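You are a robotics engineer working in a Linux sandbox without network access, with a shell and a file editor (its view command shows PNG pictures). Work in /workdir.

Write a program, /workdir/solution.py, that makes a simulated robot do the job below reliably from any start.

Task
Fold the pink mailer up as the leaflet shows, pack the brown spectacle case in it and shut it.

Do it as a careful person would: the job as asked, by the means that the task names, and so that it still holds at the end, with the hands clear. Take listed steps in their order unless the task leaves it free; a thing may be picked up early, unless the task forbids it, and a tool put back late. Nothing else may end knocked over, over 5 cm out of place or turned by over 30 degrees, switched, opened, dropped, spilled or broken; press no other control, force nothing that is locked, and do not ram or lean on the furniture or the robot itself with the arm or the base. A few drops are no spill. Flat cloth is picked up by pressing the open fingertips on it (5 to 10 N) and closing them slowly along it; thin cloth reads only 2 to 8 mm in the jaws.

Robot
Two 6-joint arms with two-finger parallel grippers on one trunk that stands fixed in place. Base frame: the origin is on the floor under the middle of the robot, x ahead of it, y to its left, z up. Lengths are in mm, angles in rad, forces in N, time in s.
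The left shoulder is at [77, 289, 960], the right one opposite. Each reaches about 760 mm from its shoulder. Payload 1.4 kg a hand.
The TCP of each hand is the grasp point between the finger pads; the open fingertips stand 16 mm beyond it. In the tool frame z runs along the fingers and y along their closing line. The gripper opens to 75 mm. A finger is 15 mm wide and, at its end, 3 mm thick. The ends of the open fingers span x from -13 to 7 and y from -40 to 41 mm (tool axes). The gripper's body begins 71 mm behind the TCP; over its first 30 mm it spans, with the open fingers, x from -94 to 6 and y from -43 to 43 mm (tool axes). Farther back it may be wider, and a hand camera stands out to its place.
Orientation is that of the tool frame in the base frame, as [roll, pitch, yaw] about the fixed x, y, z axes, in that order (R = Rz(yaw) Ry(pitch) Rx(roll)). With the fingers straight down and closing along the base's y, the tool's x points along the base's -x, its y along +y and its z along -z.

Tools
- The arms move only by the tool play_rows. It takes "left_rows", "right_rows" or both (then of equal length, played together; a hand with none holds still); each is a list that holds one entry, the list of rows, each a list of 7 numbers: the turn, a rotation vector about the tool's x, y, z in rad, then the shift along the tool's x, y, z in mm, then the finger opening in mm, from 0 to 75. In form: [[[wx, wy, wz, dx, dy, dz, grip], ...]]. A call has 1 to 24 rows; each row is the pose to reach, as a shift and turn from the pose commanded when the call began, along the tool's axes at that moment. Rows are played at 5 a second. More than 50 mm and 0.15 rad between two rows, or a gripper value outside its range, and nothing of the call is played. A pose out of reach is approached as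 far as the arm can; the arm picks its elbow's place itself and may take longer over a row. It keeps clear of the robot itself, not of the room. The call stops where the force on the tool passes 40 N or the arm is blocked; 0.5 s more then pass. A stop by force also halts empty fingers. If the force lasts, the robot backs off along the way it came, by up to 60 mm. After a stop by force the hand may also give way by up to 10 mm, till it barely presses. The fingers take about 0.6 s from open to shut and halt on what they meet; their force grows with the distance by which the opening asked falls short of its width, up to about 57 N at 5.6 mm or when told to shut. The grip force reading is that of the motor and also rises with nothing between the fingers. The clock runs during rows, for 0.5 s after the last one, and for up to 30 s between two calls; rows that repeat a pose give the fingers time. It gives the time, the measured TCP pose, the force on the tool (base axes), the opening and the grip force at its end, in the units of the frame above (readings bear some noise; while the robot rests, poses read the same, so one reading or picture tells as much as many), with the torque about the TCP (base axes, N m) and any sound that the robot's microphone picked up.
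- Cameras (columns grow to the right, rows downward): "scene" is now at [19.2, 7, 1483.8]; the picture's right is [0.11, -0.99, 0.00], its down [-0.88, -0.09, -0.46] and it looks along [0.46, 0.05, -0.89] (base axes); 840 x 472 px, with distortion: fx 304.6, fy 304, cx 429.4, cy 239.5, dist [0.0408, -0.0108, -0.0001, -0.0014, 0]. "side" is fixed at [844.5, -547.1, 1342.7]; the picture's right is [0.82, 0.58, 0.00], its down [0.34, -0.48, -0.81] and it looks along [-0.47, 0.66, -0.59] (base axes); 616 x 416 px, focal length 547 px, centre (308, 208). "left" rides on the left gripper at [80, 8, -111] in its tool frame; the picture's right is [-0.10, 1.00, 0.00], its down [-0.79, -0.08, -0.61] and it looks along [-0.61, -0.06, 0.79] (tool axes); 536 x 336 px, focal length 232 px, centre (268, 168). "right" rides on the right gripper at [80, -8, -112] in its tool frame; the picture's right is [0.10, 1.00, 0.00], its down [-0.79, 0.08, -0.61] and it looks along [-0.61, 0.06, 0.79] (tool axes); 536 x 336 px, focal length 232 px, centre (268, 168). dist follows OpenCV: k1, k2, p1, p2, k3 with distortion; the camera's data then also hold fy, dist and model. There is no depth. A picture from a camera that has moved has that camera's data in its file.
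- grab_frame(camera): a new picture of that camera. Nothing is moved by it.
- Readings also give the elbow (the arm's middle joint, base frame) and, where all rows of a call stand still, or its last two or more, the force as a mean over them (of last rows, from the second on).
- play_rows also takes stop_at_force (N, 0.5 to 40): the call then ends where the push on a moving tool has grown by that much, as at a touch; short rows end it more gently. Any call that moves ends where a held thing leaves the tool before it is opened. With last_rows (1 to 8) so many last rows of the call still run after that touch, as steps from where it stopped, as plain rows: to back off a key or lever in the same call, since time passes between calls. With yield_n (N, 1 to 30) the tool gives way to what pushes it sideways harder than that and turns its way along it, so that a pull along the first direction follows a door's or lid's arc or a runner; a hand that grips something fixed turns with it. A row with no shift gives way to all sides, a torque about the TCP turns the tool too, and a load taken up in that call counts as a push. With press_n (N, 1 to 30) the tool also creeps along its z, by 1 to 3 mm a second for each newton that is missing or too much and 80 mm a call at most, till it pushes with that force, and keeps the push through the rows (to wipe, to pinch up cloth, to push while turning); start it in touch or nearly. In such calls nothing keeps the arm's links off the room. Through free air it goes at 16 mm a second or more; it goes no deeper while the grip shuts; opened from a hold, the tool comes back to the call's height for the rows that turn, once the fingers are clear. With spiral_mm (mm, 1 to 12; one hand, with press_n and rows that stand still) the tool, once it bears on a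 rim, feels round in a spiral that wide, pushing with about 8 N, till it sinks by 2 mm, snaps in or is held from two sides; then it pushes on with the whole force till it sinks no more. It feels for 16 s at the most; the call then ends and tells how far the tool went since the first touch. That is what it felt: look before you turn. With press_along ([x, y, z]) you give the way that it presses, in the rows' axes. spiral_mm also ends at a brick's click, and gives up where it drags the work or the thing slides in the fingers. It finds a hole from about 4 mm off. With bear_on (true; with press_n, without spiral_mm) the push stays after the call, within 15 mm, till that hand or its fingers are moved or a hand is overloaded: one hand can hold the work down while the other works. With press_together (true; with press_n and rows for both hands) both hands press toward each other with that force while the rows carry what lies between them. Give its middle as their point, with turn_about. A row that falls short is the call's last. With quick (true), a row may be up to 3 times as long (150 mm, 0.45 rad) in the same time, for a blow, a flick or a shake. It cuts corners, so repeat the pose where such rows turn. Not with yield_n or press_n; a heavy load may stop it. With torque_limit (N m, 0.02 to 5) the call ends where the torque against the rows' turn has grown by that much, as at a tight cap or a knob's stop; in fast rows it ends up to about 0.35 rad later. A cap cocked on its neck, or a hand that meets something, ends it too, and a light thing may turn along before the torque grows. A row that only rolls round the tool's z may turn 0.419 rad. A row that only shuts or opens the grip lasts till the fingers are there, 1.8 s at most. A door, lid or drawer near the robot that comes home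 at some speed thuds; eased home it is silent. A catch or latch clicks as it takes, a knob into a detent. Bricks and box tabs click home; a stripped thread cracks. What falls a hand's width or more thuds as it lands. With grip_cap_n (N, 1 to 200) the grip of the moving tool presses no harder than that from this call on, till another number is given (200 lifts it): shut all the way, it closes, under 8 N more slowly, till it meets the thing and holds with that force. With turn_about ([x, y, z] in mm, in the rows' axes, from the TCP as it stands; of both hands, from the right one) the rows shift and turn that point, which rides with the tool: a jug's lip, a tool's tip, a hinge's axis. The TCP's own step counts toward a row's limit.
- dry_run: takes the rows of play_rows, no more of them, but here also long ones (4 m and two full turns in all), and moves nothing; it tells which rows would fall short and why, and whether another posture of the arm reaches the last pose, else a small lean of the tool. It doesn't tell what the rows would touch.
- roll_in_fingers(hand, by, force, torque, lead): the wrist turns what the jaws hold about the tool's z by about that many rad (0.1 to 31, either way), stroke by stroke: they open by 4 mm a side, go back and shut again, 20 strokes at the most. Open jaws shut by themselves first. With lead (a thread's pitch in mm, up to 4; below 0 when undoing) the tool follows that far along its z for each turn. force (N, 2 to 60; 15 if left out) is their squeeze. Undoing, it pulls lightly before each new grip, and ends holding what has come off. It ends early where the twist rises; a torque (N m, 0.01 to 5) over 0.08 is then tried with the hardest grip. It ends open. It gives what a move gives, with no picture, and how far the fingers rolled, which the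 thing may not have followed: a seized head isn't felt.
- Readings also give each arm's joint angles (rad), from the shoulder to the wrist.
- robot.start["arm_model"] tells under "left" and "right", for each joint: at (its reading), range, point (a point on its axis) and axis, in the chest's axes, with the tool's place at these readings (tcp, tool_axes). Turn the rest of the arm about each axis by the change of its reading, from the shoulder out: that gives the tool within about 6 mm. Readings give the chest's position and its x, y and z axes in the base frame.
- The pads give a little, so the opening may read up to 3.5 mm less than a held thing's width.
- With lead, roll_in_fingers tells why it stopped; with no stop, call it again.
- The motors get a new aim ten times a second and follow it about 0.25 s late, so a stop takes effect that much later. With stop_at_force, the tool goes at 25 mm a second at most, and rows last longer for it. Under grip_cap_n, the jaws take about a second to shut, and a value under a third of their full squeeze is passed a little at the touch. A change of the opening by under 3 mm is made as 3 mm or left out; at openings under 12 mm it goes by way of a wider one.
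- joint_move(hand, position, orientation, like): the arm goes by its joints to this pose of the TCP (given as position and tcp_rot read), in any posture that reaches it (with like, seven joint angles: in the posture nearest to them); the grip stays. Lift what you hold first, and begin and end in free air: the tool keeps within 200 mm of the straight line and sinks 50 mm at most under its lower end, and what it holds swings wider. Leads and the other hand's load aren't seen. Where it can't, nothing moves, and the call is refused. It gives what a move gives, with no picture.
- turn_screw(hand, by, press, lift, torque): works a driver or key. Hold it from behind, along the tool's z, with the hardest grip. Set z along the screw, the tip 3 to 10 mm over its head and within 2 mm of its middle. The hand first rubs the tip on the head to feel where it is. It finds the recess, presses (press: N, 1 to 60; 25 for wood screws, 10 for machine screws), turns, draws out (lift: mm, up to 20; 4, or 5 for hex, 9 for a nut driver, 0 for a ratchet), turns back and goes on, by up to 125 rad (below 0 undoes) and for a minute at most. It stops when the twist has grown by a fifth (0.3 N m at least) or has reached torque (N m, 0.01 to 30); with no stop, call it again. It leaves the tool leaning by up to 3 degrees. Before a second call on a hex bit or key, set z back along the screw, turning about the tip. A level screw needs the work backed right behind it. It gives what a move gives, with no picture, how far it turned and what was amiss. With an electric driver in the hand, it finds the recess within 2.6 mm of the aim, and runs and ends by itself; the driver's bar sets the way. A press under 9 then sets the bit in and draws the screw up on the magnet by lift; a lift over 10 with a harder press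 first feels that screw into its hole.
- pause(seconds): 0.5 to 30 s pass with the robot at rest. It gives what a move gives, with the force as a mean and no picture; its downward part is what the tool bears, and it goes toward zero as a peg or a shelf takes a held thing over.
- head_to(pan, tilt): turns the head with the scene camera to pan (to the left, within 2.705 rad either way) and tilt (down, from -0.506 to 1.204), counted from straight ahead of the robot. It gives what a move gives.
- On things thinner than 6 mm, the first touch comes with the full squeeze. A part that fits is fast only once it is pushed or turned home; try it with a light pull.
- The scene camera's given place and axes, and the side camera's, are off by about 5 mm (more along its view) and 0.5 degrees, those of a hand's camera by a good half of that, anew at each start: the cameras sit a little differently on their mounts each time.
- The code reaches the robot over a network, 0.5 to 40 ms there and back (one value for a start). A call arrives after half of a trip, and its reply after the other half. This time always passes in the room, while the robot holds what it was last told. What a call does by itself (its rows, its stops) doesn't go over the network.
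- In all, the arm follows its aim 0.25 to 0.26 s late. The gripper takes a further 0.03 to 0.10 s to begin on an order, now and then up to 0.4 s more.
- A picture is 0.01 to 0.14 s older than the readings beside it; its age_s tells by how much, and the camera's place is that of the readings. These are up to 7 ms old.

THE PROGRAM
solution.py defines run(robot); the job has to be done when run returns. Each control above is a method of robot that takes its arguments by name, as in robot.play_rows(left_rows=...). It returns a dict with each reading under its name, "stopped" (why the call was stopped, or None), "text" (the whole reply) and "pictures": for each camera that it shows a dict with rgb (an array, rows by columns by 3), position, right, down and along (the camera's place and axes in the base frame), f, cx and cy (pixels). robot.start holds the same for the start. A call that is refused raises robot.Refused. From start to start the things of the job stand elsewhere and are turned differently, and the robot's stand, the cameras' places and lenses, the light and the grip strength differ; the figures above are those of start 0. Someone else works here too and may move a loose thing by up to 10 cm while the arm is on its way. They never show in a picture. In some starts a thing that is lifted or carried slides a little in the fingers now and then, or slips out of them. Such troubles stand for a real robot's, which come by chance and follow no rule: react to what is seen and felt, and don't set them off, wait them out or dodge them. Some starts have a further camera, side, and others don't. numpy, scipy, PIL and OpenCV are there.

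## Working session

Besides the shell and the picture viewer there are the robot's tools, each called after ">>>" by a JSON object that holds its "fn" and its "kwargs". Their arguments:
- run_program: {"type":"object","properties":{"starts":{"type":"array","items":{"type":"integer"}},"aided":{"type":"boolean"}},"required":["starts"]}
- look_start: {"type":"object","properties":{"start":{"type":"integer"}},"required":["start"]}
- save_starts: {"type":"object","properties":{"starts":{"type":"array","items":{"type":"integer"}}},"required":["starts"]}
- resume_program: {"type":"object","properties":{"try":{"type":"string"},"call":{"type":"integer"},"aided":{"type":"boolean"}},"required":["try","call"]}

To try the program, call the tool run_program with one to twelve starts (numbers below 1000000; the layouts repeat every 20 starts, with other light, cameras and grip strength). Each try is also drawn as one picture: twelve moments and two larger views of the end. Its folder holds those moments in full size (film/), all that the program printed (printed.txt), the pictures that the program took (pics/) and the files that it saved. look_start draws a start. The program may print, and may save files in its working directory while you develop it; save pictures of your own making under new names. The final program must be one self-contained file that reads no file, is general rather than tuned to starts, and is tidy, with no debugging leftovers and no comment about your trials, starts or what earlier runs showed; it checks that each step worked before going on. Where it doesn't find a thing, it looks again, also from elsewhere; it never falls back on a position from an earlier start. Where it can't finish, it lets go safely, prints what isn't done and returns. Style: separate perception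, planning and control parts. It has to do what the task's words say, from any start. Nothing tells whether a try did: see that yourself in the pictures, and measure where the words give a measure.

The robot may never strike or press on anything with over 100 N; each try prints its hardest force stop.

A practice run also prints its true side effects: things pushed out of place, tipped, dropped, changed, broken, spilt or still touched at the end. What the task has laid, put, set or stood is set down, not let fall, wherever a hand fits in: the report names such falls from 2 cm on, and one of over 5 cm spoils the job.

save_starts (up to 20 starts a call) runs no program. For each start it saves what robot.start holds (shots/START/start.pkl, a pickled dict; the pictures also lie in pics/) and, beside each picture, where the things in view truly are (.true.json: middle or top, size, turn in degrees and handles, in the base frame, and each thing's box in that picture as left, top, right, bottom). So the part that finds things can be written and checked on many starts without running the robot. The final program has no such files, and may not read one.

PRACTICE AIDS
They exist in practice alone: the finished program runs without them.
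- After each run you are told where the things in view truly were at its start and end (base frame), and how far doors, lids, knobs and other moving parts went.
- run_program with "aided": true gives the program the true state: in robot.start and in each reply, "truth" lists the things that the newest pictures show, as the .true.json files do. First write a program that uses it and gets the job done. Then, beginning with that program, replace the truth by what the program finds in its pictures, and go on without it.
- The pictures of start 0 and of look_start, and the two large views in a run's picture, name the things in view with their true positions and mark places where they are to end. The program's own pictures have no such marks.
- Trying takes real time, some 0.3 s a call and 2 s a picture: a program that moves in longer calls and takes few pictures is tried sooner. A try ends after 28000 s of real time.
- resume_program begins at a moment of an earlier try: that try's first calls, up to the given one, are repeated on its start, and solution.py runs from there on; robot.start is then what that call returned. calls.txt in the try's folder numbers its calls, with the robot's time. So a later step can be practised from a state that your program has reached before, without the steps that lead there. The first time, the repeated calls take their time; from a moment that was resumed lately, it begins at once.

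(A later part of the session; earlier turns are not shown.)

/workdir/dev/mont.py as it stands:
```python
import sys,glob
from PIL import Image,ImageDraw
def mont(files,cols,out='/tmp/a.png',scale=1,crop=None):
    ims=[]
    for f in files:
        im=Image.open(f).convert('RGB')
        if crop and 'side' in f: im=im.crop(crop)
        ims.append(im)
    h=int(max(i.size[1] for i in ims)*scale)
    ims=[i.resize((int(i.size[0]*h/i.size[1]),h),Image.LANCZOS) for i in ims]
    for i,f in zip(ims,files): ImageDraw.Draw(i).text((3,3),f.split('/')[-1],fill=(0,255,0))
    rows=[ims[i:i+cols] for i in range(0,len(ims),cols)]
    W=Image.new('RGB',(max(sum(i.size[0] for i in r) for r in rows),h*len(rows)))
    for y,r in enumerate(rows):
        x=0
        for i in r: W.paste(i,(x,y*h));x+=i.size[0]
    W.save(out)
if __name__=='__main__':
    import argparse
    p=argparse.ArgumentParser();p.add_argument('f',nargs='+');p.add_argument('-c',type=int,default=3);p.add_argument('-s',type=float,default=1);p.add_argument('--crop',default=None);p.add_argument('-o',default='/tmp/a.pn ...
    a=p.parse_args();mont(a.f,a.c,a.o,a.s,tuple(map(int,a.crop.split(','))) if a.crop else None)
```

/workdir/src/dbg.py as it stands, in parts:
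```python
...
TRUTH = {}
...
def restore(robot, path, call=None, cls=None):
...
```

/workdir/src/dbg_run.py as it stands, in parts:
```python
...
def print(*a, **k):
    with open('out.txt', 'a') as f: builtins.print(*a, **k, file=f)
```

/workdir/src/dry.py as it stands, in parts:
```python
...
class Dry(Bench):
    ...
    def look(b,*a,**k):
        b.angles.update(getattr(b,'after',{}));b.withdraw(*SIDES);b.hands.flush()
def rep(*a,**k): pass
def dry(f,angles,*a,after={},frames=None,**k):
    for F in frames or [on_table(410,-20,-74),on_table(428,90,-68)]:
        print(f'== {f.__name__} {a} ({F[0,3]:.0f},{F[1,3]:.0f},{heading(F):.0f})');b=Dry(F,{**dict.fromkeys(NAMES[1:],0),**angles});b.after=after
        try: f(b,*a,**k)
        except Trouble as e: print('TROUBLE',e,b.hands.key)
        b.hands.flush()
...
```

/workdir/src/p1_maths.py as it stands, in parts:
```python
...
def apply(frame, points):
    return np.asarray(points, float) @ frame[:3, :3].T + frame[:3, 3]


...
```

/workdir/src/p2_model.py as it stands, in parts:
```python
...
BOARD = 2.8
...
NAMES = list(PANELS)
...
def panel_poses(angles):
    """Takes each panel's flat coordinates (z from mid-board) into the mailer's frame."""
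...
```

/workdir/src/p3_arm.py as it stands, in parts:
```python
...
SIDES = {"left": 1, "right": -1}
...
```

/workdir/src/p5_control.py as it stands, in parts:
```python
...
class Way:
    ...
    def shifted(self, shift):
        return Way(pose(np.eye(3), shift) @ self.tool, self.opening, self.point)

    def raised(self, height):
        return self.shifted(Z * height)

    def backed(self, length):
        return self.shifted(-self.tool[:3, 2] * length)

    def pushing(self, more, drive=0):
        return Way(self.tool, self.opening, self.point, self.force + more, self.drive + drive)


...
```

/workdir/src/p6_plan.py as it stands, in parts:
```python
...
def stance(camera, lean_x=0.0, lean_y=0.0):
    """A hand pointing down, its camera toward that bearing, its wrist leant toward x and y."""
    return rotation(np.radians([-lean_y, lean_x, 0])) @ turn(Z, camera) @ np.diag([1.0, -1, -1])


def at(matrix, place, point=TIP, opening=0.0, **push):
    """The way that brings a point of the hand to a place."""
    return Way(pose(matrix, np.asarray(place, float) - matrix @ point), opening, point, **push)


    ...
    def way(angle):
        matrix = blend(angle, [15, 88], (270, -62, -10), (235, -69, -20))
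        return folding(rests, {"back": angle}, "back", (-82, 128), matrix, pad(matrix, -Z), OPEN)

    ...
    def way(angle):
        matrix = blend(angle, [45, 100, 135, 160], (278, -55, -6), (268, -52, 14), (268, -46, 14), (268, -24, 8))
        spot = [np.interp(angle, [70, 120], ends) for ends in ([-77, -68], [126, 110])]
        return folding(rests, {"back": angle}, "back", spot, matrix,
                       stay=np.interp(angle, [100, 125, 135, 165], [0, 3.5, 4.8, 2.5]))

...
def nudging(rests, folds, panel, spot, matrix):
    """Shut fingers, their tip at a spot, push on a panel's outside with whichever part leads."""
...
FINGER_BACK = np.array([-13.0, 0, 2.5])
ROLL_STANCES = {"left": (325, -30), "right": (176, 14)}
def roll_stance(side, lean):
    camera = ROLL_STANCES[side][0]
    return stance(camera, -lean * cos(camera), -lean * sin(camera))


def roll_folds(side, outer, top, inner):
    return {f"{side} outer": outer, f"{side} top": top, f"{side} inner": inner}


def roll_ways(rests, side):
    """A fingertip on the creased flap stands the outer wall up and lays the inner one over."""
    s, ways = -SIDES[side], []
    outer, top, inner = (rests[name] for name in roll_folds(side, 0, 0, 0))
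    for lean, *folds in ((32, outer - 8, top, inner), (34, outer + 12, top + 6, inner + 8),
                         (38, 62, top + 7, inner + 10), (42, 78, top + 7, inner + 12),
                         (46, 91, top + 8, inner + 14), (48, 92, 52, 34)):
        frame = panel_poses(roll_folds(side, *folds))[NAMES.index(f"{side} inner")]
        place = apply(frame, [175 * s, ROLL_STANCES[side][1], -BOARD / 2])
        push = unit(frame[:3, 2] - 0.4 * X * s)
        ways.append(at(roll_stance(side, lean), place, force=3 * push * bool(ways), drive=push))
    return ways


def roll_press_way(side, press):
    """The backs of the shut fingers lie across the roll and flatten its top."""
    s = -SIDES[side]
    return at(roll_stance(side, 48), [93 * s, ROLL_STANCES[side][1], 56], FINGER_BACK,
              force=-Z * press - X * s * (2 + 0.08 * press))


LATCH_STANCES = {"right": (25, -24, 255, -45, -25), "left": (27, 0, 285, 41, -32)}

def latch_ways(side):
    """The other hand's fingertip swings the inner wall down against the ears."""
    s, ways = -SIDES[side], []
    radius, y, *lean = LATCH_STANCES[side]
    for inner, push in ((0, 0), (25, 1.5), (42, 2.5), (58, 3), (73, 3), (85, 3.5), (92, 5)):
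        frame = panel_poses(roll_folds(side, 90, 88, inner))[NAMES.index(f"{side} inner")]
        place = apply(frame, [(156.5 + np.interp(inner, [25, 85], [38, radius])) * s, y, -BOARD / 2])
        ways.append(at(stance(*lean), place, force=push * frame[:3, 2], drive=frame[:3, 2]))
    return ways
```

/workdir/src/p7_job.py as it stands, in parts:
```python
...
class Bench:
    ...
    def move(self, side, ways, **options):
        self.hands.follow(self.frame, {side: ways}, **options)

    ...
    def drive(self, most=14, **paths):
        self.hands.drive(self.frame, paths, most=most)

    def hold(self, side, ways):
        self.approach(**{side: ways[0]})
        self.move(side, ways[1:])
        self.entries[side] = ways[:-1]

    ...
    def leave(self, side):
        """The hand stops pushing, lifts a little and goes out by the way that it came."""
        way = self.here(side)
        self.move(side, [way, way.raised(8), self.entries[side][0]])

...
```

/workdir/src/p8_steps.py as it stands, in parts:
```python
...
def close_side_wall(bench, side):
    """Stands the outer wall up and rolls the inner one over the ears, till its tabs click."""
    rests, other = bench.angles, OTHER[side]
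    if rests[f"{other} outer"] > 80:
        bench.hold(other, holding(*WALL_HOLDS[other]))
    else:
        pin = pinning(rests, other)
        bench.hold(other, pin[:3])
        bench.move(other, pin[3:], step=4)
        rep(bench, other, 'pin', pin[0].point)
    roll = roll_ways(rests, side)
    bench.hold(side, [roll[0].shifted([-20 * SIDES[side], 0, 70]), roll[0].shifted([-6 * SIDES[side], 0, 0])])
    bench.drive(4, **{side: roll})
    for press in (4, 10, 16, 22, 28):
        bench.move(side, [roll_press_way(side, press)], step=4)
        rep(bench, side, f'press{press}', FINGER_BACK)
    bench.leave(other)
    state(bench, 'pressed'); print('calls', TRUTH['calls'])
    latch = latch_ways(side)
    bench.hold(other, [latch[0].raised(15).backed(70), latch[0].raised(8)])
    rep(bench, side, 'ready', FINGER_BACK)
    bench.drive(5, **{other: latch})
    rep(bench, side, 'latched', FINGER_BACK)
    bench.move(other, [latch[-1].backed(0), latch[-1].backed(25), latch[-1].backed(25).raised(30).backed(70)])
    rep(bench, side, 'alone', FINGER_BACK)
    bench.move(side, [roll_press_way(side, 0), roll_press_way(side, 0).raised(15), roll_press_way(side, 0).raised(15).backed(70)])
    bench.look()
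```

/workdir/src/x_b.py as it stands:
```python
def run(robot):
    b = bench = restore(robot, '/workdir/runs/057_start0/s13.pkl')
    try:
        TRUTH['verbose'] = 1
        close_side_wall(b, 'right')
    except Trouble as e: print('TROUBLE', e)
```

>>> {"fn": "resume_program", "kwargs": {"try": "057_start0", "call": 416, "aided": true}}

```text
start 0: the program ran to its end; ended at 718 s after 44 calls; force stops 0; side effects: none; picture: runs/060_start0/film.png
truly, at the start (base frame, mm): pink mailer middle [401.0, 27.0, 741.0], turned -80.0 degrees; brown spectacle case middle [606.0, -123.0, 756.0], turned -175.0 degrees; pink mailer inside top [405.0, 28.0, 743.0], turned -80.0 degrees; pink mailer left front ear middle [301.0, 131.0, 741.0], turned to -0.0 degrees (shut 90.0, open 0.0); pink mailer left outer wall middle [380.0, 149.0, 741.0], turned to -0.0 degrees (shut 90.0, open 0.0); pink mailer front wall middle [321.0, 13.0, 741.0], turned to 0.0 degrees (shut 90.0, open 0.0); pink mailer left wall top middle [375.0, 178.0, 741.0], turned to 0.0 degrees (shut 90.0, open 0.0); pink mailer left inner wall middle [370.0, 206.0, 741.0], turned to 0.0 degrees (shut 90.0, open 0.0); pink mailer right front ear middle [342.0, -105.0, 741.0], turned to -0.0 degrees (shut 90.0, open 0.0); pink mailer left back ear middle [460.0, 159.0, 741.0], turned to 0.0 degrees (shut 90.0, open 0.0); pink mailer right wall top middle [428.0, -123.0, 741.0], turned to 0.0 degrees (shut 90.0, open 0.0); pink mailer right outer wall middle [423.0, -95.0, 741.0], turned to -0.0 degrees (shut 90.0, open 0.0); pink mailer back wall middle [482.0, 41.0, 741.0], turned to -0.0 degrees (shut 90.0, open 0.0); pink mailer right inner wall middle [433.0, -151.0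, 741.0], turned to 0.0 degrees (shut 90.0, open 0.0); pink mailer left lid wing middle [544.0, 159.0, 741.0], turned to 0.0 degrees (shut 90.0, open 0.0); pink mailer right back ear middle [501.0, -77.0, 741.0], turned to 0.0 degrees (shut 90.0, open 0.0)
truly, at the end (base frame, mm): pink mailer middle [390.0, -19.0, 741.0], turned -72.0 degrees; brown spectacle case middle [620.0, -301.0, 756.0], turned 173.0 degrees; pink mailer inside top [394.0, -18.0, 743.0], turned -72.0 degrees; pink mailer right inner wall middle [431.0, -148.0, 804.0], turned to 17.6 degrees (shut 90.0, open 0.0); pink mailer left lid wing middle [436.0, 106.0, 846.0], turned to -0.4 degrees (shut 90.0, open 0.0); pink mailer right wall top middle [433.0, -152.0, 776.0], turned to 46.5 degrees (shut 90.0, open 0.0); pink mailer tuck flap middle [486.0, 11.0, 919.0], turned to -0.0 degrees (shut 90.0, open 0.0); pink mailer right lid wing middle [500.0, -95.0, 846.0], turned to 0.0 degrees (shut 90.0, open 0.0); pink mailer right front ear middle [390.0, -121.0, 766.0], turned to 85.3 degrees (shut 90.0, open 0.0); pink mailer right outer wall middle [427.0, -132.0, 757.0], turned to 37.0 degrees (shut 90.0, open 0.0); pink mailer left front ear middle [330.0, 66.0, 766.0], turned to 79.9 degrees (shut 90.0, open 0.0); pink mailer left back ear middle [397.0, 92.0, 770.0], turned to 69.0 degrees (shut 90.0, open 0.0); pink mailer lid middle [468.0, 6.0, 845.0], turned to -0.8 degrees (shut 90.0, open 0.0); pink mailer right back ear middle [457.0, -102.0, 771.0], turned to 80.2 degrees (shut 90.0, open 0.0); pink mailer left inner wall middle [336.0, 153.0, 749.0], turned to 16.9 degrees (shut 90.0, open 0.0); pink mailer left wall top middle [344.0, 127.0, 742.0], turned to -0.5 degrees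 (shut 90.0, open 0.0)
truly, parts that move: pink mailer left front ear turns from 90 (shut) to 0 (open) degrees: -0 at the start, -38.6 to 165 on the way, 79.9 at the end; pink mailer left outer wall turns from 90 (shut) to 0 (open) degrees: -0 at the start, -0 to 1.1 on the way, 0.1 at the end; pink mailer front wall turns from 90 (shut) to 0 (open) degrees: 0 at the start, 0 to 92.4 on the way, 90.1 at the end; pink mailer left wall top turns from 90 (shut) to 0 (open) degrees: 0 at the start, -0.5 to 0 on the way, -0.5 at the end; pink mailer left inner wall turns from 90 (shut) to 0 (open) degrees: 0 at the start, 0 to 16.9 on the way, 16.9 at the end; pink mailer right front ear turns from 90 (shut) to 0 (open) degrees: -0 at the start, -36.6 to 157.5 on the way, 85.3 at the end; pink mailer left back ear turns from 90 (shut) to 0 (open) degrees: 0 at the start, -3.4 to 157 on the way, 69 at the end; pink mailer right wall top turns from 90 (shut) to 0 (open) degrees: 0 at the start, -0.3 to 89.6 on the way, 46.5 at the end
```

```bash
cd /workdir; ./last | cut -c1-220
```

```text
/workdir/runs/060_start0
pin     l t671 tip [-109.   -3.   35.] err [-14.  -2.  -7.] rot 4 f [-6. -0. 24.] w21/0N box [ 0. -1.  2.] LI=17 LFE=80 RI=12 RFE=88 LBE=72 RT=42 RO=28 front=92 RBE=80 back=83
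  r [155.  12.  41.] err [-0. -2. -3.] F0+0 box [ 0. -1.  2.] 
  r [125.  11.  59.] err [-7. -3. -2.] F3-1 box [ 0. -1.  2.] RI=19 RT=54 RO=46
  r [109.  12.  64.] err [ 0. -2. -4.] F3-2 box [ 0. -1.  2.] RI=20 RT=58 RO=55 RBE=82
  r [92. 13. 65.] err [ 2. -1. -3.] F3-2 box [ 0. -1.  2.] RI=23 RT=67 RO=63 RBE=84
  r [76. 14. 62.] err [ 1. -0. -1.] F3-2 box [ 0. -1.  2.] RI=26 RT=73 RO=73 front=91 RBE=86
  r [73. 14. 59.] err [1. 0. 0.] F3-2 box [ 0. -1.  2.] RI=27 RT=76
press4  r t684 tip [91. 12. 55.] err [-2. -2. -1.] rot 0 f [-0. -1.  4.] w0/44N box [ 0. -1.  2.] LI=17 LFE=81 RI=31 RFE=89 LBE=73 RT=79 RO=69 front=91 RBE=85 back=83
press10 r t686 tip [89. 12. 53.] err [-4. -2. -3.] rot 1 f [-1. -0.  7.] w0/44N box [ 0. -1.  2.] LI=17 LFE=81 RI=37 RFE=89 LBE=72 RT=75 RO=70 front=91 RBE=87 back=83
press16 r t686 tip [88. 15. 52.] err [-5.  1. -4.] rot 1 f [-0. -1. 14.] w0/44N box [ 0. -1.  2.] LI=17 LFE=81 RI=37 RFE=89 LBE=71 RT=75 RO=70 front=91 RBE=86 back=84
press22 r t688 tip [88. 14. 51.] err [-5.  0. -5.] rot 1 f [-0. -1. 21.] w0/44N box [ 0. -1.  2.] LI=17 LFE=81 RI=36 RFE=89 LBE=71 RT=77 RO=70 front=91 RBE=86 back=84
press28 r t688 tip [88. 12. 49.] err [-5. -2. -7.] rot 1 f [ 0. -1. 27.] w0/44N box [ 0. -1.  2.] LI=17 LFE=81 RI=34 RFE=89 LBE=71 RT=79 RO=69 front=91 RBE=86 back=85
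STATE pressed clock 692.1
calls 440
ready   r t697 tip [87. 12. 49.] err [-6. -2. -7.] rot 1 f [ 1. -2. 26.] w0/44N box [ 0. -1.  2.] LI=17 LFE=80 RI=29 RFE=88 LBE=69 RT=84 RO=69 front=90 RBE=87 back=86
  l [ 52. -24.  54.] err [-1.  0. -2.] F0+0 box [ 0. -1.  2.] 
  l [ 50. -27.  31.] err [-5. -3. -8.] F2-1 box [ 0. -1.  2.] 
  l [ 63. -25.  28.] err [-1. -1. -4.] F3-2 box [ 0. -1.  2.] 
  l [ 69. -25.  23.] err [-4. -1. -6.] F3-2 box [ 0. -1.  2.] 
  l [ 72. -23.  18.] err [-9.  1. -9.] F3-1 box [ 0. -1.  2.] 
  l [ 74. -22.  17.] err [-13.   2. -12.] F4+2 box [ 0. -1.  1.] RI=32 RT=82
  l [ 83. -24.  19.] err [-7. -0. -9.] F5+3 box [ 5.  6. -7.] RI=33 RT=81
latched r t704 tip [91. 14. 49.] err [-2.  0. -7.] rot 1 f [ 3. -2. 28.] w0/44N box [ 5.  6. -7.] LI=17 LFE=80 RI=33 RFE=88 LBE=69 RT=81 RO=69 front=90 RBE=87 back=86
alone   r t707 tip [90. 14. 49.] err [-3.  0. -7.] rot 1 f [ 1. -1. 27.] w0/44N box [ 5.  6. -7.] LI=17 LFE=80 RI=29 RFE=88 LBE=69 RT=84 RO=69 front=90 RBE=87 back=86
LOOK14 call 460 t718 at 401,-8,-71 moved [  5. -11.  -9.] vs [-0.  1. -1.] 0.73 LI=17 LFE=80 RI=18 RFE=85 LBE=69 RT=46 RO=37 front=90 RBE=80 back=77
```

```bash
cd /workdir/src; python3 - <<'E'
s=open('p6_plan.py').read()
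i=s.index('def roll_ways');j=s.index('def roll_press_way')
s=s[:i]+'''def roll_ways(rests, side):
    """A fingertip stands the outer wall up, then climbs over its top and lays the inner wall over."""
    s, outer, y = -SIDES[side], f"{side} outer", ROLL_STANCES[side][1]
    ways = [nudging(rests, {outer: angle}, outer, [139 * s, y],
                    roll_stance(side, np.interp(angle, [30, 90], [34, 46])))
            for angle in np.linspace(rests[outer] - 6, 93, 5)]
    inward = -X * s
    return ways + [at(roll_stance(side, 48), [x * s, y, z], force=3.5 * inward - Z * down)
                   for x, z, down in ((101, 54, -1.5), (95, 61, 0), (87, 62, 2), (80, 58, 4))]


'''+s[j:]
s=s.replace('((0, 0), (25, 1.5), (42, 2.5)','((-15, 0), (20, 1.5), (40, 2.5)')
open('p6_plan.py','w').write(s)
s=open('p8_steps.py').read()
s=s.replace('''    bench.drive(4, **{side: roll})
    for press in (4, 10, 16, 22, 28):''','''    bench.drive(4, **{side: roll[:5]})
    for w in roll[5:]:
        bench.move(side, [w], step=4)
        rep(bench, side, 'over')
    for press in (6, 12, 18, 24):''')
s=s.replace("roll[0].shifted([-20 * SIDES[side], 0, 70]), roll[0].shifted([-6 * SIDES[side], 0, 0])]","roll[0].shifted([-30 * SIDES[side], 0, 80]), roll[0].shifted([-16 * SIDES[side], 0, 3])]")
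open('p8_steps.py','w').write(s)
E
./mk x_b.py; cat > /tmp/g1.py <<'E'
exec(open('/workdir/src/dry.py').read())
def state(*a): pass
TRUTH['calls']=0
A={'front':88,'back':80,**{n:82 for n in NAMES if 'ear' in n},**roll_folds('right',30,42,12),'left inner':17}
dry(close_side_wall,A,'right')
E
python3 /tmp/g1.py; cat out.txt; rm -f out.txt
```

```text
== close_side_wall ('right',) (410,-20,-74)
  close_side_wall:203 n35 rlim=4@1 llim=11@12 l:LFE=2@35 l:LBE=-1@35
  close_side_wall:204 n5 l:LFE=-1@5 l:LBE=-3@3
  close_side_wall:207 n23 rlim=11@1 rtab=9@23
  close_side_wall:208 n15 rtab=6@3 r:RO=-4@6 r:RT=-5@9 r:RI=-12@15 r:RBE=-3@15
  close_side_wall:210 n12 r:RT=2@1 r:RI=-12@9 r:RBE=-2@1
  close_side_wall:213 n8 r:RI=-12@2 r:RBE=1@2
calls 0
  close_side_wall:215 n14 l:LFE=-1@1 l:LBE=-1@1
  close_side_wall:220 n15 l:front=7@13 l:RFE=6@15 arms=9@15
  close_side_wall:222 n13 l:front=7@1 l:RFE=6@1 arms=9@1
  close_side_wall:224 n15 r:RI=-12@9 r:RBE=1@1
  close_side_wall:225 n19 llim=6@19 rlim=3@19
== close_side_wall ('right',) (428,90,-68)
  close_side_wall:203 n34 rlim=10@13 l:LFE=2@34 l:LBE=-1@34
  close_side_wall:204 n5 l:LFE=-1@5 l:LBE=-3@3
  close_side_wall:207 n27 rlim=10@1 rtab=9@27
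  close_side_wall:208 n15 rtab=6@3 r:RO=-4@6 r:RT=-5@9 r:RI=-12@15 r:RBE=-3@15
  close_side_wall:210 n12 r:RT=2@1 r:RI=-12@9 r:RBE=-2@1
  close_side_wall:213 n8 r:RI=-12@2 r:RBE=1@2
calls 0
  close_side_wall:215 n14 l:LFE=-1@1 l:LBE=-1@1
  close_side_wall:220 n15 l:front=7@13 l:RFE=6@15 arms=9@15
  close_side_wall:222 n13 l:front=7@1 l:RFE=6@1 arms=9@1
  close_side_wall:224 n15 r:RI=-12@9 r:RBE=1@1
  close_side_wall:225 n21 llim=8@21 rlim=11@21cat: out.txt: No such file or directory
```

>>> {"fn": "resume_program", "kwargs": {"try": "057_start0", "call": 416, "aided": true}}

```text
start 0: the program ran to its end; ended at 721 s after 49 calls; force stops 0; side effects: none; picture: runs/061_start0/film.png
truly, at the start (base frame, mm): pink mailer middle [401.0, 27.0, 741.0], turned -80.0 degrees; brown spectacle case middle [606.0, -123.0, 756.0], turned -175.0 degrees; pink mailer inside top [405.0, 28.0, 743.0], turned -80.0 degrees; pink mailer left front ear middle [301.0, 131.0, 741.0], turned to -0.0 degrees (shut 90.0, open 0.0); pink mailer left outer wall middle [380.0, 149.0, 741.0], turned to -0.0 degrees (shut 90.0, open 0.0); pink mailer front wall middle [321.0, 13.0, 741.0], turned to 0.0 degrees (shut 90.0, open 0.0); pink mailer left wall top middle [375.0, 178.0, 741.0], turned to 0.0 degrees (shut 90.0, open 0.0); pink mailer left inner wall middle [370.0, 206.0, 741.0], turned to 0.0 degrees (shut 90.0, open 0.0); pink mailer right front ear middle [342.0, -105.0, 741.0], turned to -0.0 degrees (shut 90.0, open 0.0); pink mailer left back ear middle [460.0, 159.0, 741.0], turned to 0.0 degrees (shut 90.0, open 0.0); pink mailer right wall top middle [428.0, -123.0, 741.0], turned to 0.0 degrees (shut 90.0, open 0.0); pink mailer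 right outer wall middle [423.0, -95.0, 741.0], turned to -0.0 degrees (shut 90.0, open 0.0); pink mailer back wall middle [482.0, 41.0, 741.0], turned to -0.0 degrees (shut 90.0, open 0.0); pink mailer right inner wall middle [433.0, -151.0, 741.0], turned to 0.0 degrees (shut 90.0, open 0.0); pink mailer left lid wing middle [544.0, 159.0, 741.0], turned to 0.0 degrees (shut 90.0, open 0.0); pink mailer right back ear middle [501.0, -77.0, 741.0], turned to 0.0 degrees (shut 90.0, open 0.0)
truly, at the end (base frame, mm): pink mailer middle [349.0, 17.0, 742.0], turned -63.0 degrees; brown spectacle case middle [620.0, -301.0, 756.0], turned 173.0 degrees; pink mailer inside top [353.0, 19.0, 743.0], turned -63.0 degrees; pink mailer tuck flap middle [437.0, 61.0, 919.0], turned to -0.0 degrees (shut 90.0, open 0.0); pink mailer left lid wing middle [373.0, 148.0, 846.0], turned to -0.4 degrees (shut 90.0, open 0.0); pink mailer lid middle [421.0, 54.0, 845.0], turned to -0.7 degrees (shut 90.0, open 0.0); pink mailer right inner wall middle [398.0, -79.0, 799.0], turned to 47.0 degrees (shut 90.0, open 0.0); pink mailer right wall top middle [408.0, -99.0, 784.0], turned to 53.4 degrees (shut 90.0, open 0.0); pink mailer left back ear middle [337.0, 125.0, 770.0], turned to 73.8 degrees (shut 90.0, open 0.0); pink mailer left front ear middle [256.0, 99.0, 767.0], turned to 33.9 degrees (shut 90.0, open 0.0); pink mailer right front ear middle [363.0, -86.0, 768.0], turned to 82.9 degrees (shut 90.0, open 0.0); pink mailer right lid wing middle [469.0, -40.0, 846.0], turned to 0.0 degrees (shut 90.0, open 0.0); pink mailer right outer wall middle [401.0, -85.0, 761.0], turned to 49.4 degrees (shut 90.0, open 0.0); pink mailer back wall middle [404.0, 45.0, 767.0],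 turned to 77.2 degrees (shut 90.0, open 0.0); pink mailer left outer wall middle [293.0, 128.0, 742.0], turned to 0.0 degrees (shut 90.0, open 0.0); pink mailer left wall top middle [280.0, 153.0, 742.0], turned to -1.1 degrees (shut 90.0, open 0.0)
truly, parts that move: pink mailer left front ear turns from 90 (shut) to 0 (open) degrees: -0 at the start, -0 to 85 on the way, 33.9 at the end; pink mailer left outer wall turns from 90 (shut) to 0 (open) degrees: -0 at the start, -0.7 to 2 on the way, 0 at the end; pink mailer front wall turns from 90 (shut) to 0 (open) degrees: 0 at the start, 0 to 92.4 on the way, 84.3 at the end; pink mailer left wall top turns from 90 (shut) to 0 (open) degrees: 0 at the start, -1.1 to 0 on the way, -1.1 at the end; pink mailer left inner wall turns from 90 (shut) to 0 (open) degrees: 0 at the start, 0 to 16.9 on the way, 16.9 at the end; pink mailer right front ear turns from 90 (shut) to 0 (open) degrees: -0 at the start, -0 to 90 on the way, 82.9 at the end; pink mailer left back ear turns from 90 (shut) to 0 (open) degrees: 0 at the start, 0 to 81.2 on the way, 73.8 at the end; pink mailer right wall top turns from 90 (shut) to 0 (open) degrees: 0 at the start, 0 to 93.4 on the way, 53.4 at the end
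```

```bash
cd /workdir; ./last | cut -c1-220
```

```text
/workdir/runs/061_start0
pin     l t671 tip [-109.   -3.   35.] err [-14.  -3.  -8.] rot 4 f [-6. -2. 24.] w21/0N box [ 0. -1.  2.] LI=17 LFE=80 RI=12 RFE=88 LBE=73 RT=42 RO=27 front=92 RBE=80 back=83
  r [146.   6.  17.] err [ 1. -2. -3.] F0+1 box [ 0. -1.  2.] LFE=81
  r [132.   7.  30.] err [-3. -3. -2.] F1+1 box [ 0. -1.  2.] RO=44 lid=1
  r [118.   9.  36.] err [-3. -3. -1.] F2+0 box [ 0. -1.  2.] LO=2 LBE=74 RO=56 RBE=82 back=81 lid=4
  r [110.  10.  42.] err [-0. -2. -2.] F2+0 box [ 0. -1.  2.] RO=69 RBE=85
  r [96. 10. 46.] err [-1. -2. -1.] F3-0 box [ 0. -1.  2.] RFE=90 RO=90 RBE=90 lid=4
over    r t684 tip [94. 15. 64.] err [-7.  1. 10.] rot 2 f [ 0. -0.  0.] w0/42N box [ 0. -1.  2.] LI=17 LFE=81 RI=13 RFE=89 LBE=74 RT=42 RO=79 front=92 RBE=87 back=83
over    r t686 tip [87. 13. 67.] err [-8. -1.  6.] rot 2 f [ 2.  1. -0.] w0/42N box [ 0. -1.  2.] LI=17 LFE=82 RI=15 RFE=89 LBE=74 RT=47 RO=83 front=92 RBE=88 back=83
over    r t687 tip [80. 13. 64.] err [-7. -1.  2.] rot 2 f [ 2.  1. -0.] w0/42N box [ 0. -1.  2.] LI=17 LFE=82 RI=18 RFE=89 LBE=74 RT=56 RO=86 front=91 RBE=89 back=84
over    r t688 tip [70. 11. 57.] err [-10.  -3.  -1.] rot 1 f [0. 0. 2.] w0/42N box [ 0. -1.  2.] LI=17 LFE=82 RI=29 RFE=90 LBE=74 RT=77 RO=75 front=91 RBE=87 back=83
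press6  r t689 tip [86. 11. 54.] err [-7. -3. -2.] rot 1 f [1. 2. 4.] w0/41N box [ 0. -1.  2.] LI=17 LFE=82 RI=32 RFE=90 LBE=74 RT=75 RO=75 front=91 RBE=87 back=83
press12 r t690 tip [86. 11. 52.] err [-7. -3. -4.] rot 1 f [0. 2. 9.] w0/42N box [ 0. -1.  2.] LI=17 LFE=82 RI=32 RFE=90 LBE=74 RT=75 RO=75 front=91 RBE=87 back=83
press18 r t691 tip [85. 11. 52.] err [-8. -3. -4.] rot 1 f [ 0.  0. 15.] w0/42N box [ 0. -1.  2.] LI=17 LFE=82 RI=31 RFE=90 LBE=74 RT=76 RO=75 front=91 RBE=87 back=83
press24 r t692 tip [85. 11. 51.] err [-8. -3. -5.] rot 1 f [ 1.  1. 22.] w0/42N box [ 0. -1.  2.] LI=17 LFE=82 RI=31 RFE=90 LBE=74 RT=76 RO=75 front=91 RBE=87 back=83
STATE pressed clock 695.6
calls 445
ready   r t701 tip [85. 11. 52.] err [-8. -3. -4.] rot 1 f [ 1. -1. 22.] w0/42N box [ 0. -1.  2.] LI=17 LFE=79 RI=30 RFE=89 LBE=74 RT=76 RO=75 front=92 RBE=86 back=81
  l [ 54. -25.  63.] err [-1. -1. -2.] F0+0 box [ 0. -1.  2.] 
  l [ 54. -26.  50.] err [-0. -2.  7.] F2+1 box [ 0. -1.  2.] RI=48 RT=66 RO=76 front=91
  l [ 62. -27.  31.] err [-0. -3. -2.] F2+1 box [0. 1. 1.] RI=74 RT=63 RO=84 front=89 RBE=89 back=85
  l [ 72. -24.  26.] err [-0.  0. -2.] F3+1 box [1. 3. 1.] RI=72 RT=76 RO=87 front=85
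  l [ 89. -20.  36.] err [8. 4. 9.] F3-0 box [1. 7. 0.] RI=59 RT=93 RO=88
  l [103. -18.  48.] err [17.  6. 20.] F4-3 box [ 1. 13.  1.] RI=49
  l [104. -17.  48.] err [15.  7. 20.] F5-5 box [ 1. 14.  0.] RI=47
latched r t708 tip [99. 12. 44.] err [  6.  -2. -13.] rot 4 f [ 6. -2. 23.] w0/42N box [ 1. 14.  0.] LI=17 LFE=79 RI=47 RFE=89 LBE=74 RT=93 RO=88 front=85 RBE=89 back=85
alone   r t711 tip [82.  2. 36.] err [-11. -12. -20.] rot 4 f [-2. -0. 17.] w0/42N box [ 12.  -9. -30.] LI=17 LFE=4 RI=56 RFE=89 LBE=74 RT=93 RO=88 front=84 RBE=89 back=85
LOOK14 call 465 t721 at 360,26,-61 moved [ 14. -53. -41.] vs [ 0.  2. -2.] 0.90 LI=17 LFE=34 RI=47 RFE=83 LBE=74 RT=53 RO=49 front=84 RBE=89 back=77
```

```bash
cd /workdir/src; python3 - <<'E'
s=open('p6_plan.py').read()
i=s.index('    inward = -X * s\n    return ways + [at(roll_stance');j=s.index('LATCH_STANCES =')
s=s[:i]+'''    return ways + [at(roll_stance(side, 48), [x * s, y, z], force=[-inward * s, 0, -down])
                   for x, z, inward, down in ((100, 51, 3, -1), (95, 59, 2.5, 0), (89, 60, 2, 2), (86, 57, 2, 4))]


def roll_press_way(side, press, out=96):
    """The backs of the shut fingers lie across the roll and flatten its top."""
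    s = -SIDES[side]
    return at(roll_stance(side, 48), [out * s, ROLL_STANCES[side][1], 55], FINGER_BACK,
              force=-Z * press - X * s * 1.5)


'''+s[j:]
i=s.index('LATCH_STANCES =')
s=s[:i]+'''LATCH_STANCES = {"right": (30, -22, 260, -28, -30), "left": (30, 0, 285, 30, -32)}


def latch_ways(side):
    """The other hand's fingertip swings the inner wall down against the ears."""
    s, ways = -SIDES[side], []
    radius, y, *lean = LATCH_STANCES[side]
    for swing, push in ((-20, 0), (10, 2), (28, 2.5), (44, 2.5), (58, 2.5), (70, 3), (80, 3), (88, 3.5), (92, 4)):
        frame = panel_poses(roll_folds(side, 90, 70, 20 + swing))[NAMES.index(f"{side} inner")]
        place = apply(frame, [(156.5 + np.interp(swing, [25, 85], [38, radius])) * s, y, -BOARD / 2])
        force = push * (frame[:3, 2] + frame[:3, 0] * s * np.interp(swing, [10, 45], [0, 0.5]))
        ways.append(at(stance(*lean), place, force=force, drive=frame[:3, 2]))
    return ways
'''
open('p6_plan.py','w').write(s)
s=open('p8_steps.py').read()
i=s.index('    for press in (6, 12, 18, 24):')
s=s[:i]+'''    for press in (6, 10):
        bench.move(side, [roll_press_way(side, press, 99)], step=4)
        rep(bench, side, f'press{press}', FINGER_BACK)
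    bench.leave(other)
    state(bench, 'pressed'); print('calls', TRUTH['calls'])
    latch = latch_ways(side)
    bench.hold(other, [latch[0].raised(15).backed(70), latch[0].raised(8)])
    rep(bench, side, 'ready', FINGER_BACK)
    bench.drive(5, **{other: latch, side: [roll_press_way(side, 10, out).pushing(-0.6 * way.force * X) for out, way in zip(np.linspace(99, 95, 9), latch)]})
    rep(bench, side, 'home', FINGER_BACK); rep(bench, other, 'home', cams=())
    state(bench, 'home'); print('calls', TRUTH['calls'])
    for press in (13, 16, 19, 22, 25, 28):
        bench.move(side, [roll_press_way(side, press, 95).pushing(-0.6 * latch[-1].force * X)], step=4)
        rep(bench, side, f'press{press}', FINGER_BACK)
    rep(bench, other, 'latched', cams=())
    bench.move(side, [roll_press_way(side, 10, 95)])
    bench.move(other, [latch[-1].backed(0), latch[-1].backed(25), latch[-1].backed(25).raised(30).backed(70)])
    rep(bench, side, 'alone', FINGER_BACK)
    bench.move(side, [roll_press_way(side, 0), roll_press_way(side, 0).raised(15), roll_press_way(side, 0).raised(15).backed(70)])
    bench.look()
'''
open('p8_steps.py','w').write(s)
E
./mk x_b.py; python3 /tmp/g1.py | grep arms
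```

```text
  close_side_wall:218 n21 arms=15@21
  close_side_wall:220 n17 l:front=8@16 l:RFE=4@17 r:RT=7@17 r:RI=-12@17 r:RBE=0@17 arms=6@17
  close_side_wall:224 n6 r:RT=7@1 r:RI=-12@1 r:RBE=0@1 arms=6@1
  close_side_wall:227 n5 r:RT=7@1 r:RI=-12@1 r:RBE=0@1 arms=6@1
  close_side_wall:228 n13 l:front=8@1 l:RFE=4@1 arms=3@7
  close_side_wall:218 n23 arms=15@23
  close_side_wall:220 n17 l:front=8@15 l:RFE=4@17 r:RT=7@17 r:RI=-12@17 r:RBE=0@17 arms=6@17
  close_side_wall:224 n6 r:RT=7@1 r:RI=-12@1 r:RBE=0@1 arms=6@1
  close_side_wall:227 n5 r:RT=7@1 r:RI=-12@1 r:RBE=0@1 arms=6@1
  close_side_wall:228 n13 l:front=8@1 l:RFE=4@1 arms=3@7
```

>>> {"fn": "resume_program", "kwargs": {"try": "057_start0", "call": 416, "aided": true}}

```text
start 0: the program ran to its end; ended at 726 s after 60 calls; force stops 0; side effects: none; picture: runs/062_start0/film.png
truly, at the start (base frame, mm): pink mailer middle [401.0, 27.0, 741.0], turned -80.0 degrees; brown spectacle case middle [606.0, -123.0, 756.0], turned -175.0 degrees; pink mailer inside top [405.0, 28.0, 743.0], turned -80.0 degrees; pink mailer left front ear middle [301.0, 131.0, 741.0], turned to -0.0 degrees (shut 90.0, open 0.0); pink mailer left outer wall middle [380.0, 149.0, 741.0], turned to -0.0 degrees (shut 90.0, open 0.0); pink mailer front wall middle [321.0, 13.0, 741.0], turned to 0.0 degrees (shut 90.0, open 0.0); pink mailer left wall top middle [375.0, 178.0, 741.0], turned to 0.0 degrees (shut 90.0, open 0.0); pink mailer left inner wall middle [370.0, 206.0, 741.0], turned to 0.0 degrees (shut 90.0, open 0.0); pink mailer right front ear middle [342.0, -105.0, 741.0], turned to -0.0 degrees (shut 90.0, open 0.0); pink mailer left back ear middle [460.0, 159.0, 741.0], turned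 to 0.0 degrees (shut 90.0, open 0.0); pink mailer right wall top middle [428.0, -123.0, 741.0], turned to 0.0 degrees (shut 90.0, open 0.0); pink mailer right outer wall middle [423.0, -95.0, 741.0], turned to -0.0 degrees (shut 90.0, open 0.0); pink mailer back wall middle [482.0, 41.0, 741.0], turned to -0.0 degrees (shut 90.0, open 0.0); pink mailer right inner wall middle [433.0, -151.0, 741.0], turned to 0.0 degrees (shut 90.0, open 0.0); pink mailer left lid wing middle [544.0, 159.0, 741.0], turned to 0.0 degrees (shut 90.0, open 0.0); pink mailer right back ear middle [501.0, -77.0, 741.0], turned to 0.0 degrees (shut 90.0, open 0.0)
truly, at the end (base frame, mm): pink mailer middle [379.0, 3.0, 795.0], turned -59.0 degrees; brown spectacle case middle [620.0, -301.0, 756.0], turned 173.0 degrees; pink mailer inside top [381.0, 4.0, 792.0], turned -59.0 degrees; pink mailer left front ear middle [343.0, 94.0, 839.0], turned to 84.5 degrees (shut 90.0, open 0.0); pink mailer front wall middle [383.0, 5.0, 861.0], turned to 79.5 degrees (shut 90.0, open 0.0); pink mailer left wall top middle [306.0, 137.0, 797.0], turned to -0.5 degrees (shut 90.0, open 0.0); pink mailer left outer wall middle [318.0, 111.0, 796.0], turned to 7.0 degrees (shut 90.0, open 0.0); pink mailer left inner wall middle [302.0, 165.0, 801.0], turned to 16.9 degrees (shut 90.0, open 0.0); pink mailer right front ear middle [443.0, -76.0, 839.0], turned to 77.7 degrees (shut 90.0, open 0.0); pink mailer right wall top middle [475.0, -107.0, 804.0], turned to 41.2 degrees (shut 90.0, open 0.0); pink mailer right outer wall middle [451.0, -95.0, 799.0], turned to 30.1 degrees (shut 90.0, open 0.0); pink mailer left back ear middle [362.0, 112.0, 765.0], turned to 72.6 degrees (shut 90.0,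 open 0.0); pink mailer right inner wall middle [501.0, -97.0, 813.0], turned to 11.7 degrees (shut 90.0, open 0.0); pink mailer left lid wing middle [432.0, 157.0, 742.0], turned to -0.3 degrees (shut 90.0, open 0.0); pink mailer right back ear middle [465.0, -62.0, 766.0], turned to 79.9 degrees (shut 90.0, open 0.0); pink mailer back wall middle [416.0, 25.0, 742.0], turned to 72.2 degrees (shut 90.0, open 0.0)
truly, parts that move: pink mailer left front ear turns from 90 (shut) to 0 (open) degrees: -0 at the start, -0 to 89.2 on the way, 84.5 at the end; pink mailer left outer wall turns from 90 (shut) to 0 (open) degrees: -0 at the start, -0 to 20.4 on the way, 7 at the end; pink mailer front wall turns from 90 (shut) to 0 (open) degrees: 0 at the start, 0 to 92.4 on the way, 79.5 at the end; pink mailer left wall top turns from 90 (shut) to 0 (open) degrees: 0 at the start, -0.5 to 0 on the way, -0.5 at the end; pink mailer left inner wall turns from 90 (shut) to 0 (open) degrees: 0 at the start, 0 to 16.9 on the way, 16.9 at the end; pink mailer right front ear turns from 90 (shut) to 0 (open) degrees: -0 at the start, -0 to 88.3 on the way, 77.7 at the end; pink mailer left back ear turns from 90 (shut) to 0 (open) degrees: 0 at the start, 0 to 81.2 on the way, 72.6 at the end; pink mailer right wall top turns from 90 (shut) to 0 (open) degrees: 0 at the start, 0 to 41.6 on the way, 41.2 at the end
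```

```bash
cd /workdir; ./last | cut -c1-220 | tail -n +7
```

```text
  r [97. 11. 45.] err [-0. -1. -2.] F3-1 box [ 0. -4.  2.] LO=12 RO=34
over    r t684 tip [93. 14. 57.] err [-7.  0.  6.] rot 2 f [ 1.  4. -2.] w0/42N box [ 0. -6.  1.] LI=17 LFE=89 LO=18 RI=12 RFE=88 LBE=74 RT=42 RO=32 front=92 RBE=80 back=77 lid=-3
over    r t685 tip [88. 10. 61.] err [-7. -4.  2.] rot 2 f [ 0.  1. -1.] w0/42N box [ 0. -7.  1.] LI=17 LFE=89 LO=20 RI=12 RFE=88 LBE=74 RT=42 RO=31 front=92 RBE=80 back=77 lid=-3
over    r t686 tip [83.  9. 54.] err [-6. -5. -6.] rot 1 f [ 0.  1. -0.] w0/42N box [ 0. -7.  1.] LI=17 LFE=88 LO=20 RI=12 RFE=88 LBE=74 RT=42 RO=30 front=92 RBE=80 back=77 lid=-3
over    r t687 tip [82.  7. 42.] err [ -4.  -7. -15.] rot 2 f [ 1. -1.  1.] w0/42N box [ 0. -7.  1.] LI=17 LFE=88 LO=20 RI=12 RFE=88 LBE=74 RT=42 RO=30 front=92 RBE=80 back=77 lid=-3
press6  r t688 tip [100.   4.  35.] err [  1. -10. -20.] rot 3 f [0. 2. 0.] w0/42N box [ 0. -7.  1.] LI=17 LFE=88 LO=20 RI=12 RFE=88 LBE=74 RT=42 RO=30 front=92 RBE=80 back=77 lid=-3
press10 r t689 tip [105.   0.  23.] err [  6. -14. -32.] rot 7 f [-0. -0.  0.] w0/42N box [ 0. -7.  1.] LI=17 LFE=88 LO=20 RI=12 RFE=88 LBE=74 RT=42 RO=30 front=92 RBE=80 back=77 lid=-3
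STATE pressed clock 692.3
calls 441
ready   r t698 tip [105.   0.  24.] err [  6. -14. -31.] rot 7 f [0. 0. 0.] w0/42N box [ -1. -17.  -4.] LI=17 LFE=85 LO=10 RI=12 RFE=85 LBE=73 RT=42 RO=31 front=90 RBE=80 back=76
  l [ 57. -23.  69.] err [ 1. -1. -0.] F0+0 box [ -1. -17.  -4.] 
  l [ 46. -28.  39.] err [ -7.  -6. -11.] F2-2 box [ -1. -22.  -3.] RFE=83 RO=32 front=88
  l [ 52. -24.  32.] err [-6. -2. -7.] F3-2 box [  0. -23.  -3.] LO=9 RO=37
  l [ 55. -23.  25.] err [-10.  -1.  -6.] F3-2 box [  0. -21.  -3.] LO=8 RO=45
  l [ 60. -21.  21.] err [-12.   1.  -7.] F3-1 box [  1. -20.  -2.] RO=49
  l [ 72. -23.  20.] err [-8. -1. -6.] F3+1 box [  1. -20.  -4.] RO=51
  l [ 80. -23.  19.] err [-5. -1. -7.] F3+1 box [  5. -19. -12.] RO=52 back=74
  l [ 88. -25.  20.] err [-1. -3. -5.] F4+1 box [ 19.  -9. -38.] RO=57 front=86
  l [ 91. -26.  21.] err [-0. -4. -4.] F4+1 box [ 23.  -5. -45.] RO=58 front=85
home    r t706 tip [107.   2.  16.] err [ 12. -12. -39.] rot 8 f [ 4.  2. -1.] w0/42N box [ 23.  -5. -45.] LI=17 LFE=85 LO=7 RI=12 RFE=84 LBE=73 RT=41 RO=58 front=85 RBE=80 back=74
home    l t706 tip [ 91. -26.  21.] err [-0. -4. -4.] rot 1 f [-7. -2.  1.] w0/40N box [ 23.  -5. -45.] LI=17 LFE=85 LO=7 RI=12 RFE=84 LBE=73 RT=41 RO=58 front=85 RBE=80 back=74
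STATE home clock 706.4
calls 454
press13 r t707 tip [107.   2.  13.] err [ 12. -12. -42.] rot 9 f [ 2. -1.  1.] w0/42N box [ 23.  -5. -47.] LI=17 LFE=85 LO=7 RI=12 RFE=82 LBE=73 RT=41 RO=57 front=82 RBE=80 back=73
press16 r t708 tip [108.  -3.   3.] err [ 13. -17. -52.] rot 11 f [4. 2. 2.] w0/42N box [ 22.  -2. -48.] LI=17 LFE=85 LO=7 RI=12 RFE=81 LBE=73 RT=41 RO=56 front=81 RBE=80 back=73
press19 r t709 tip [108.  -4.   2.] err [ 13. -18. -53.] rot 11 f [2. 0. 5.] w0/41N box [ 22.  -2. -48.] LI=17 LFE=85 LO=7 RI=12 RFE=81 LBE=73 RT=41 RO=56 front=81 RBE=80 back=73
press22 r t710 tip [109.  -4.   1.] err [ 14. -18. -54.] rot 11 f [3. 1. 8.] w0/41N box [ 22.  -2. -48.] LI=17 LFE=85 LO=7 RI=12 RFE=81 LBE=73 RT=41 RO=56 front=81 RBE=80 back=73
press25 r t710 tip [109.  -4.   1.] err [ 14. -18. -54.] rot 11 f [ 5. -0. 13.] w0/42N box [ 22.  -2. -48.] LI=17 LFE=85 LO=7 RI=12 RFE=81 LBE=73 RT=41 RO=56 front=81 RBE=80 back=73
press28 r t711 tip [109.  -4.   1.] err [ 14. -18. -54.] rot 11 f [ 4.  1. 15.] w0/42N box [ 22.  -1. -48.] LI=17 LFE=85 LO=7 RI=12 RFE=81 LBE=73 RT=41 RO=56 front=81 RBE=80 back=73
latched l t711 tip [ 97. -29.  23.] err [ 6. -7. -2.] rot 2 f [-5. -1.  1.] w0/40N box [ 22.  -1. -48.] LI=17 LFE=85 LO=7 RI=12 RFE=81 LBE=73 RT=41 RO=56 front=81 RBE=80 back=73
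alone   r t716 tip [104.  -6.   8.] err [  9. -20. -47.] rot 9 f [ 0.  0. -1.] w0/42N box [ 15. -33. -23.] LI=17 LFE=84 LO=7 RI=12 RFE=78 LBE=73 RT=41 RO=30 front=80 RBE=80 back=72
LOOK14 call 476 t726 at 394,12,-56 moved [ 19. -32. -11.] vs [1. 4. 1.] 0.07 LI=17 LFE=84 LO=7 RI=12 RFE=78 LBE=73 RT=41 RO=30 front=80 RBE=80 back=72 lid=-114
```

```bash
cd /workdir; ./last | cut -c1-200 | head -7; ls runs/062_start0/pics | grep png | head -4; cd runs/062_start0/pics; python3 /workdir/dev/mont.py $(ls *side.png | head -3) $(ls ../../061_start0/pics/*side.png | head -12 | tail -3) -c 3 -s 1.3 --crop 130,30,560,400
```

```text
/workdir/runs/062_start0
pin     l t671 tip [-103.   -3.   35.] err [-8. -2. -8.] rot 3 f [-1.  1. 19.] w22/0N box [ 0. -1.  2.] LI=17 LFE=89 RI=12 RFE=86 LBE=74 RT=42 RO=19 front=92 RBE=80 back=77
  r [146.   7.  18.] err [ 1. -1. -3.] F0+1 box [ 0. -1.  2.] RFE=87 RO=22
  r [133.   8.  31.] err [-3. -2. -2.] F1+1 box [ 0. -1.  2.] RO=42
  r [119.  10.  37.] err [-3. -2.  1.] F2-0 box [ 0. -1.  2.] LO=2 RO=54 back=75 lid=3
  r [108.  10.  44.] err [-2. -2.  1.] F2-1 box [ 0. -3.  1.] LO=9 RO=44 back=77 lid=-2
  r [97. 11. 45.] err [-0. -1. -2.] F3-1 box [ 0. -4.  2.] LO=12 RO=34
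476_side.png
481_side.png
490_side.png
492_side.png
```

View /tmp/a.png

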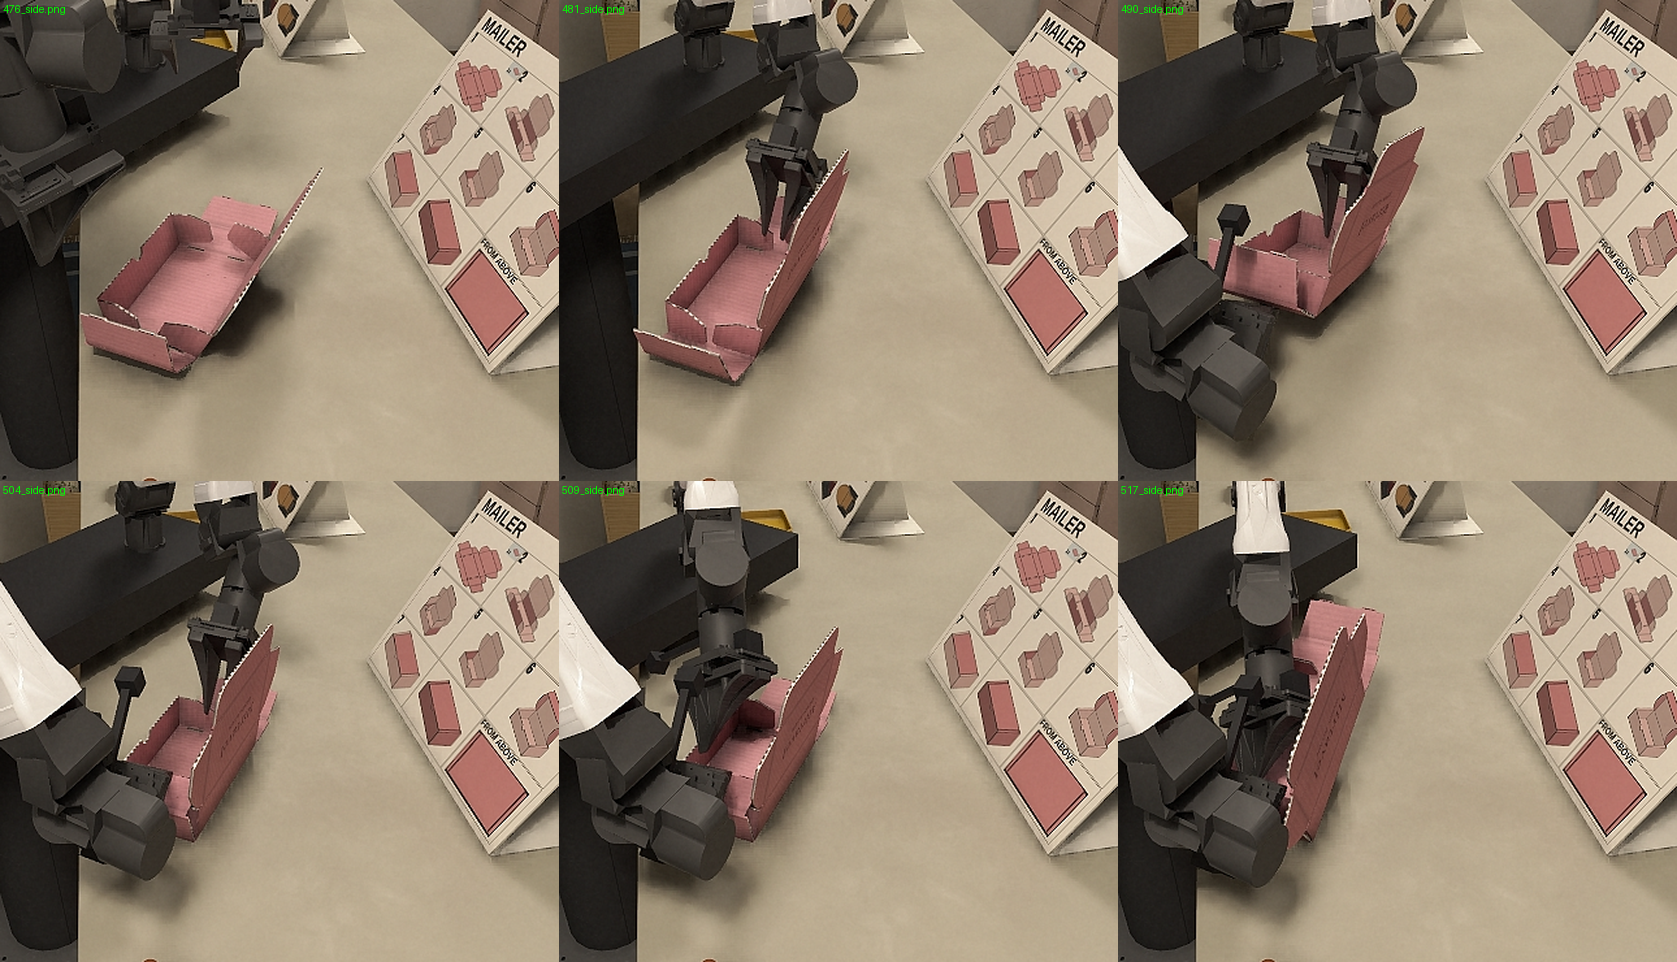

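```bash
cd /workdir/src; cat > x_b.py <<'E'
def run(robot):
    b = bench = restore(robot, '/workdir/runs/061_start0/pressed.pkl')
    side, other = 'right', 'left'
    try:
        TRUTH['verbose'] = 1
        def A(press, out, brace=0): return at(roll_stance(side, 48), [out, 14, 55], FINGER_BACK, force=-Z * press - X * brace)
        bench.move(side, [A(12, 87, 1)])
        latch = latch_ways(side)
        bench.hold(other, [latch[0].raised(15).backed(70), latch[0].raised(8)])
        rep(bench, side, 'ready', FINGER_BACK)
        for out, way in zip(np.interp(range(9), [1, 4], [87, 77]), latch):
            bench.drive(5, **{other: [way], side: [A(12, out, 1 + 0.6 * way.force[0])]})
            rep(bench, side, 'A', FINGER_BACK, cams=()); print(b.hands.reading['left_contact_force'] @ b.frame[:3, :3])
        state(bench, 'home'); print('calls', TRUTH['calls'])
        for press in (15, 18, 21, 24, 28):
            bench.move(side, [A(press, 77, 3)], step=4)
            rep(bench, side, f'press{press}', FINGER_BACK)
        rep(bench, other, 'latched', cams=())
    except Trouble as e: print('TROUBLE', e)
E
./mk x_b.py
```

```text
(no output)
```

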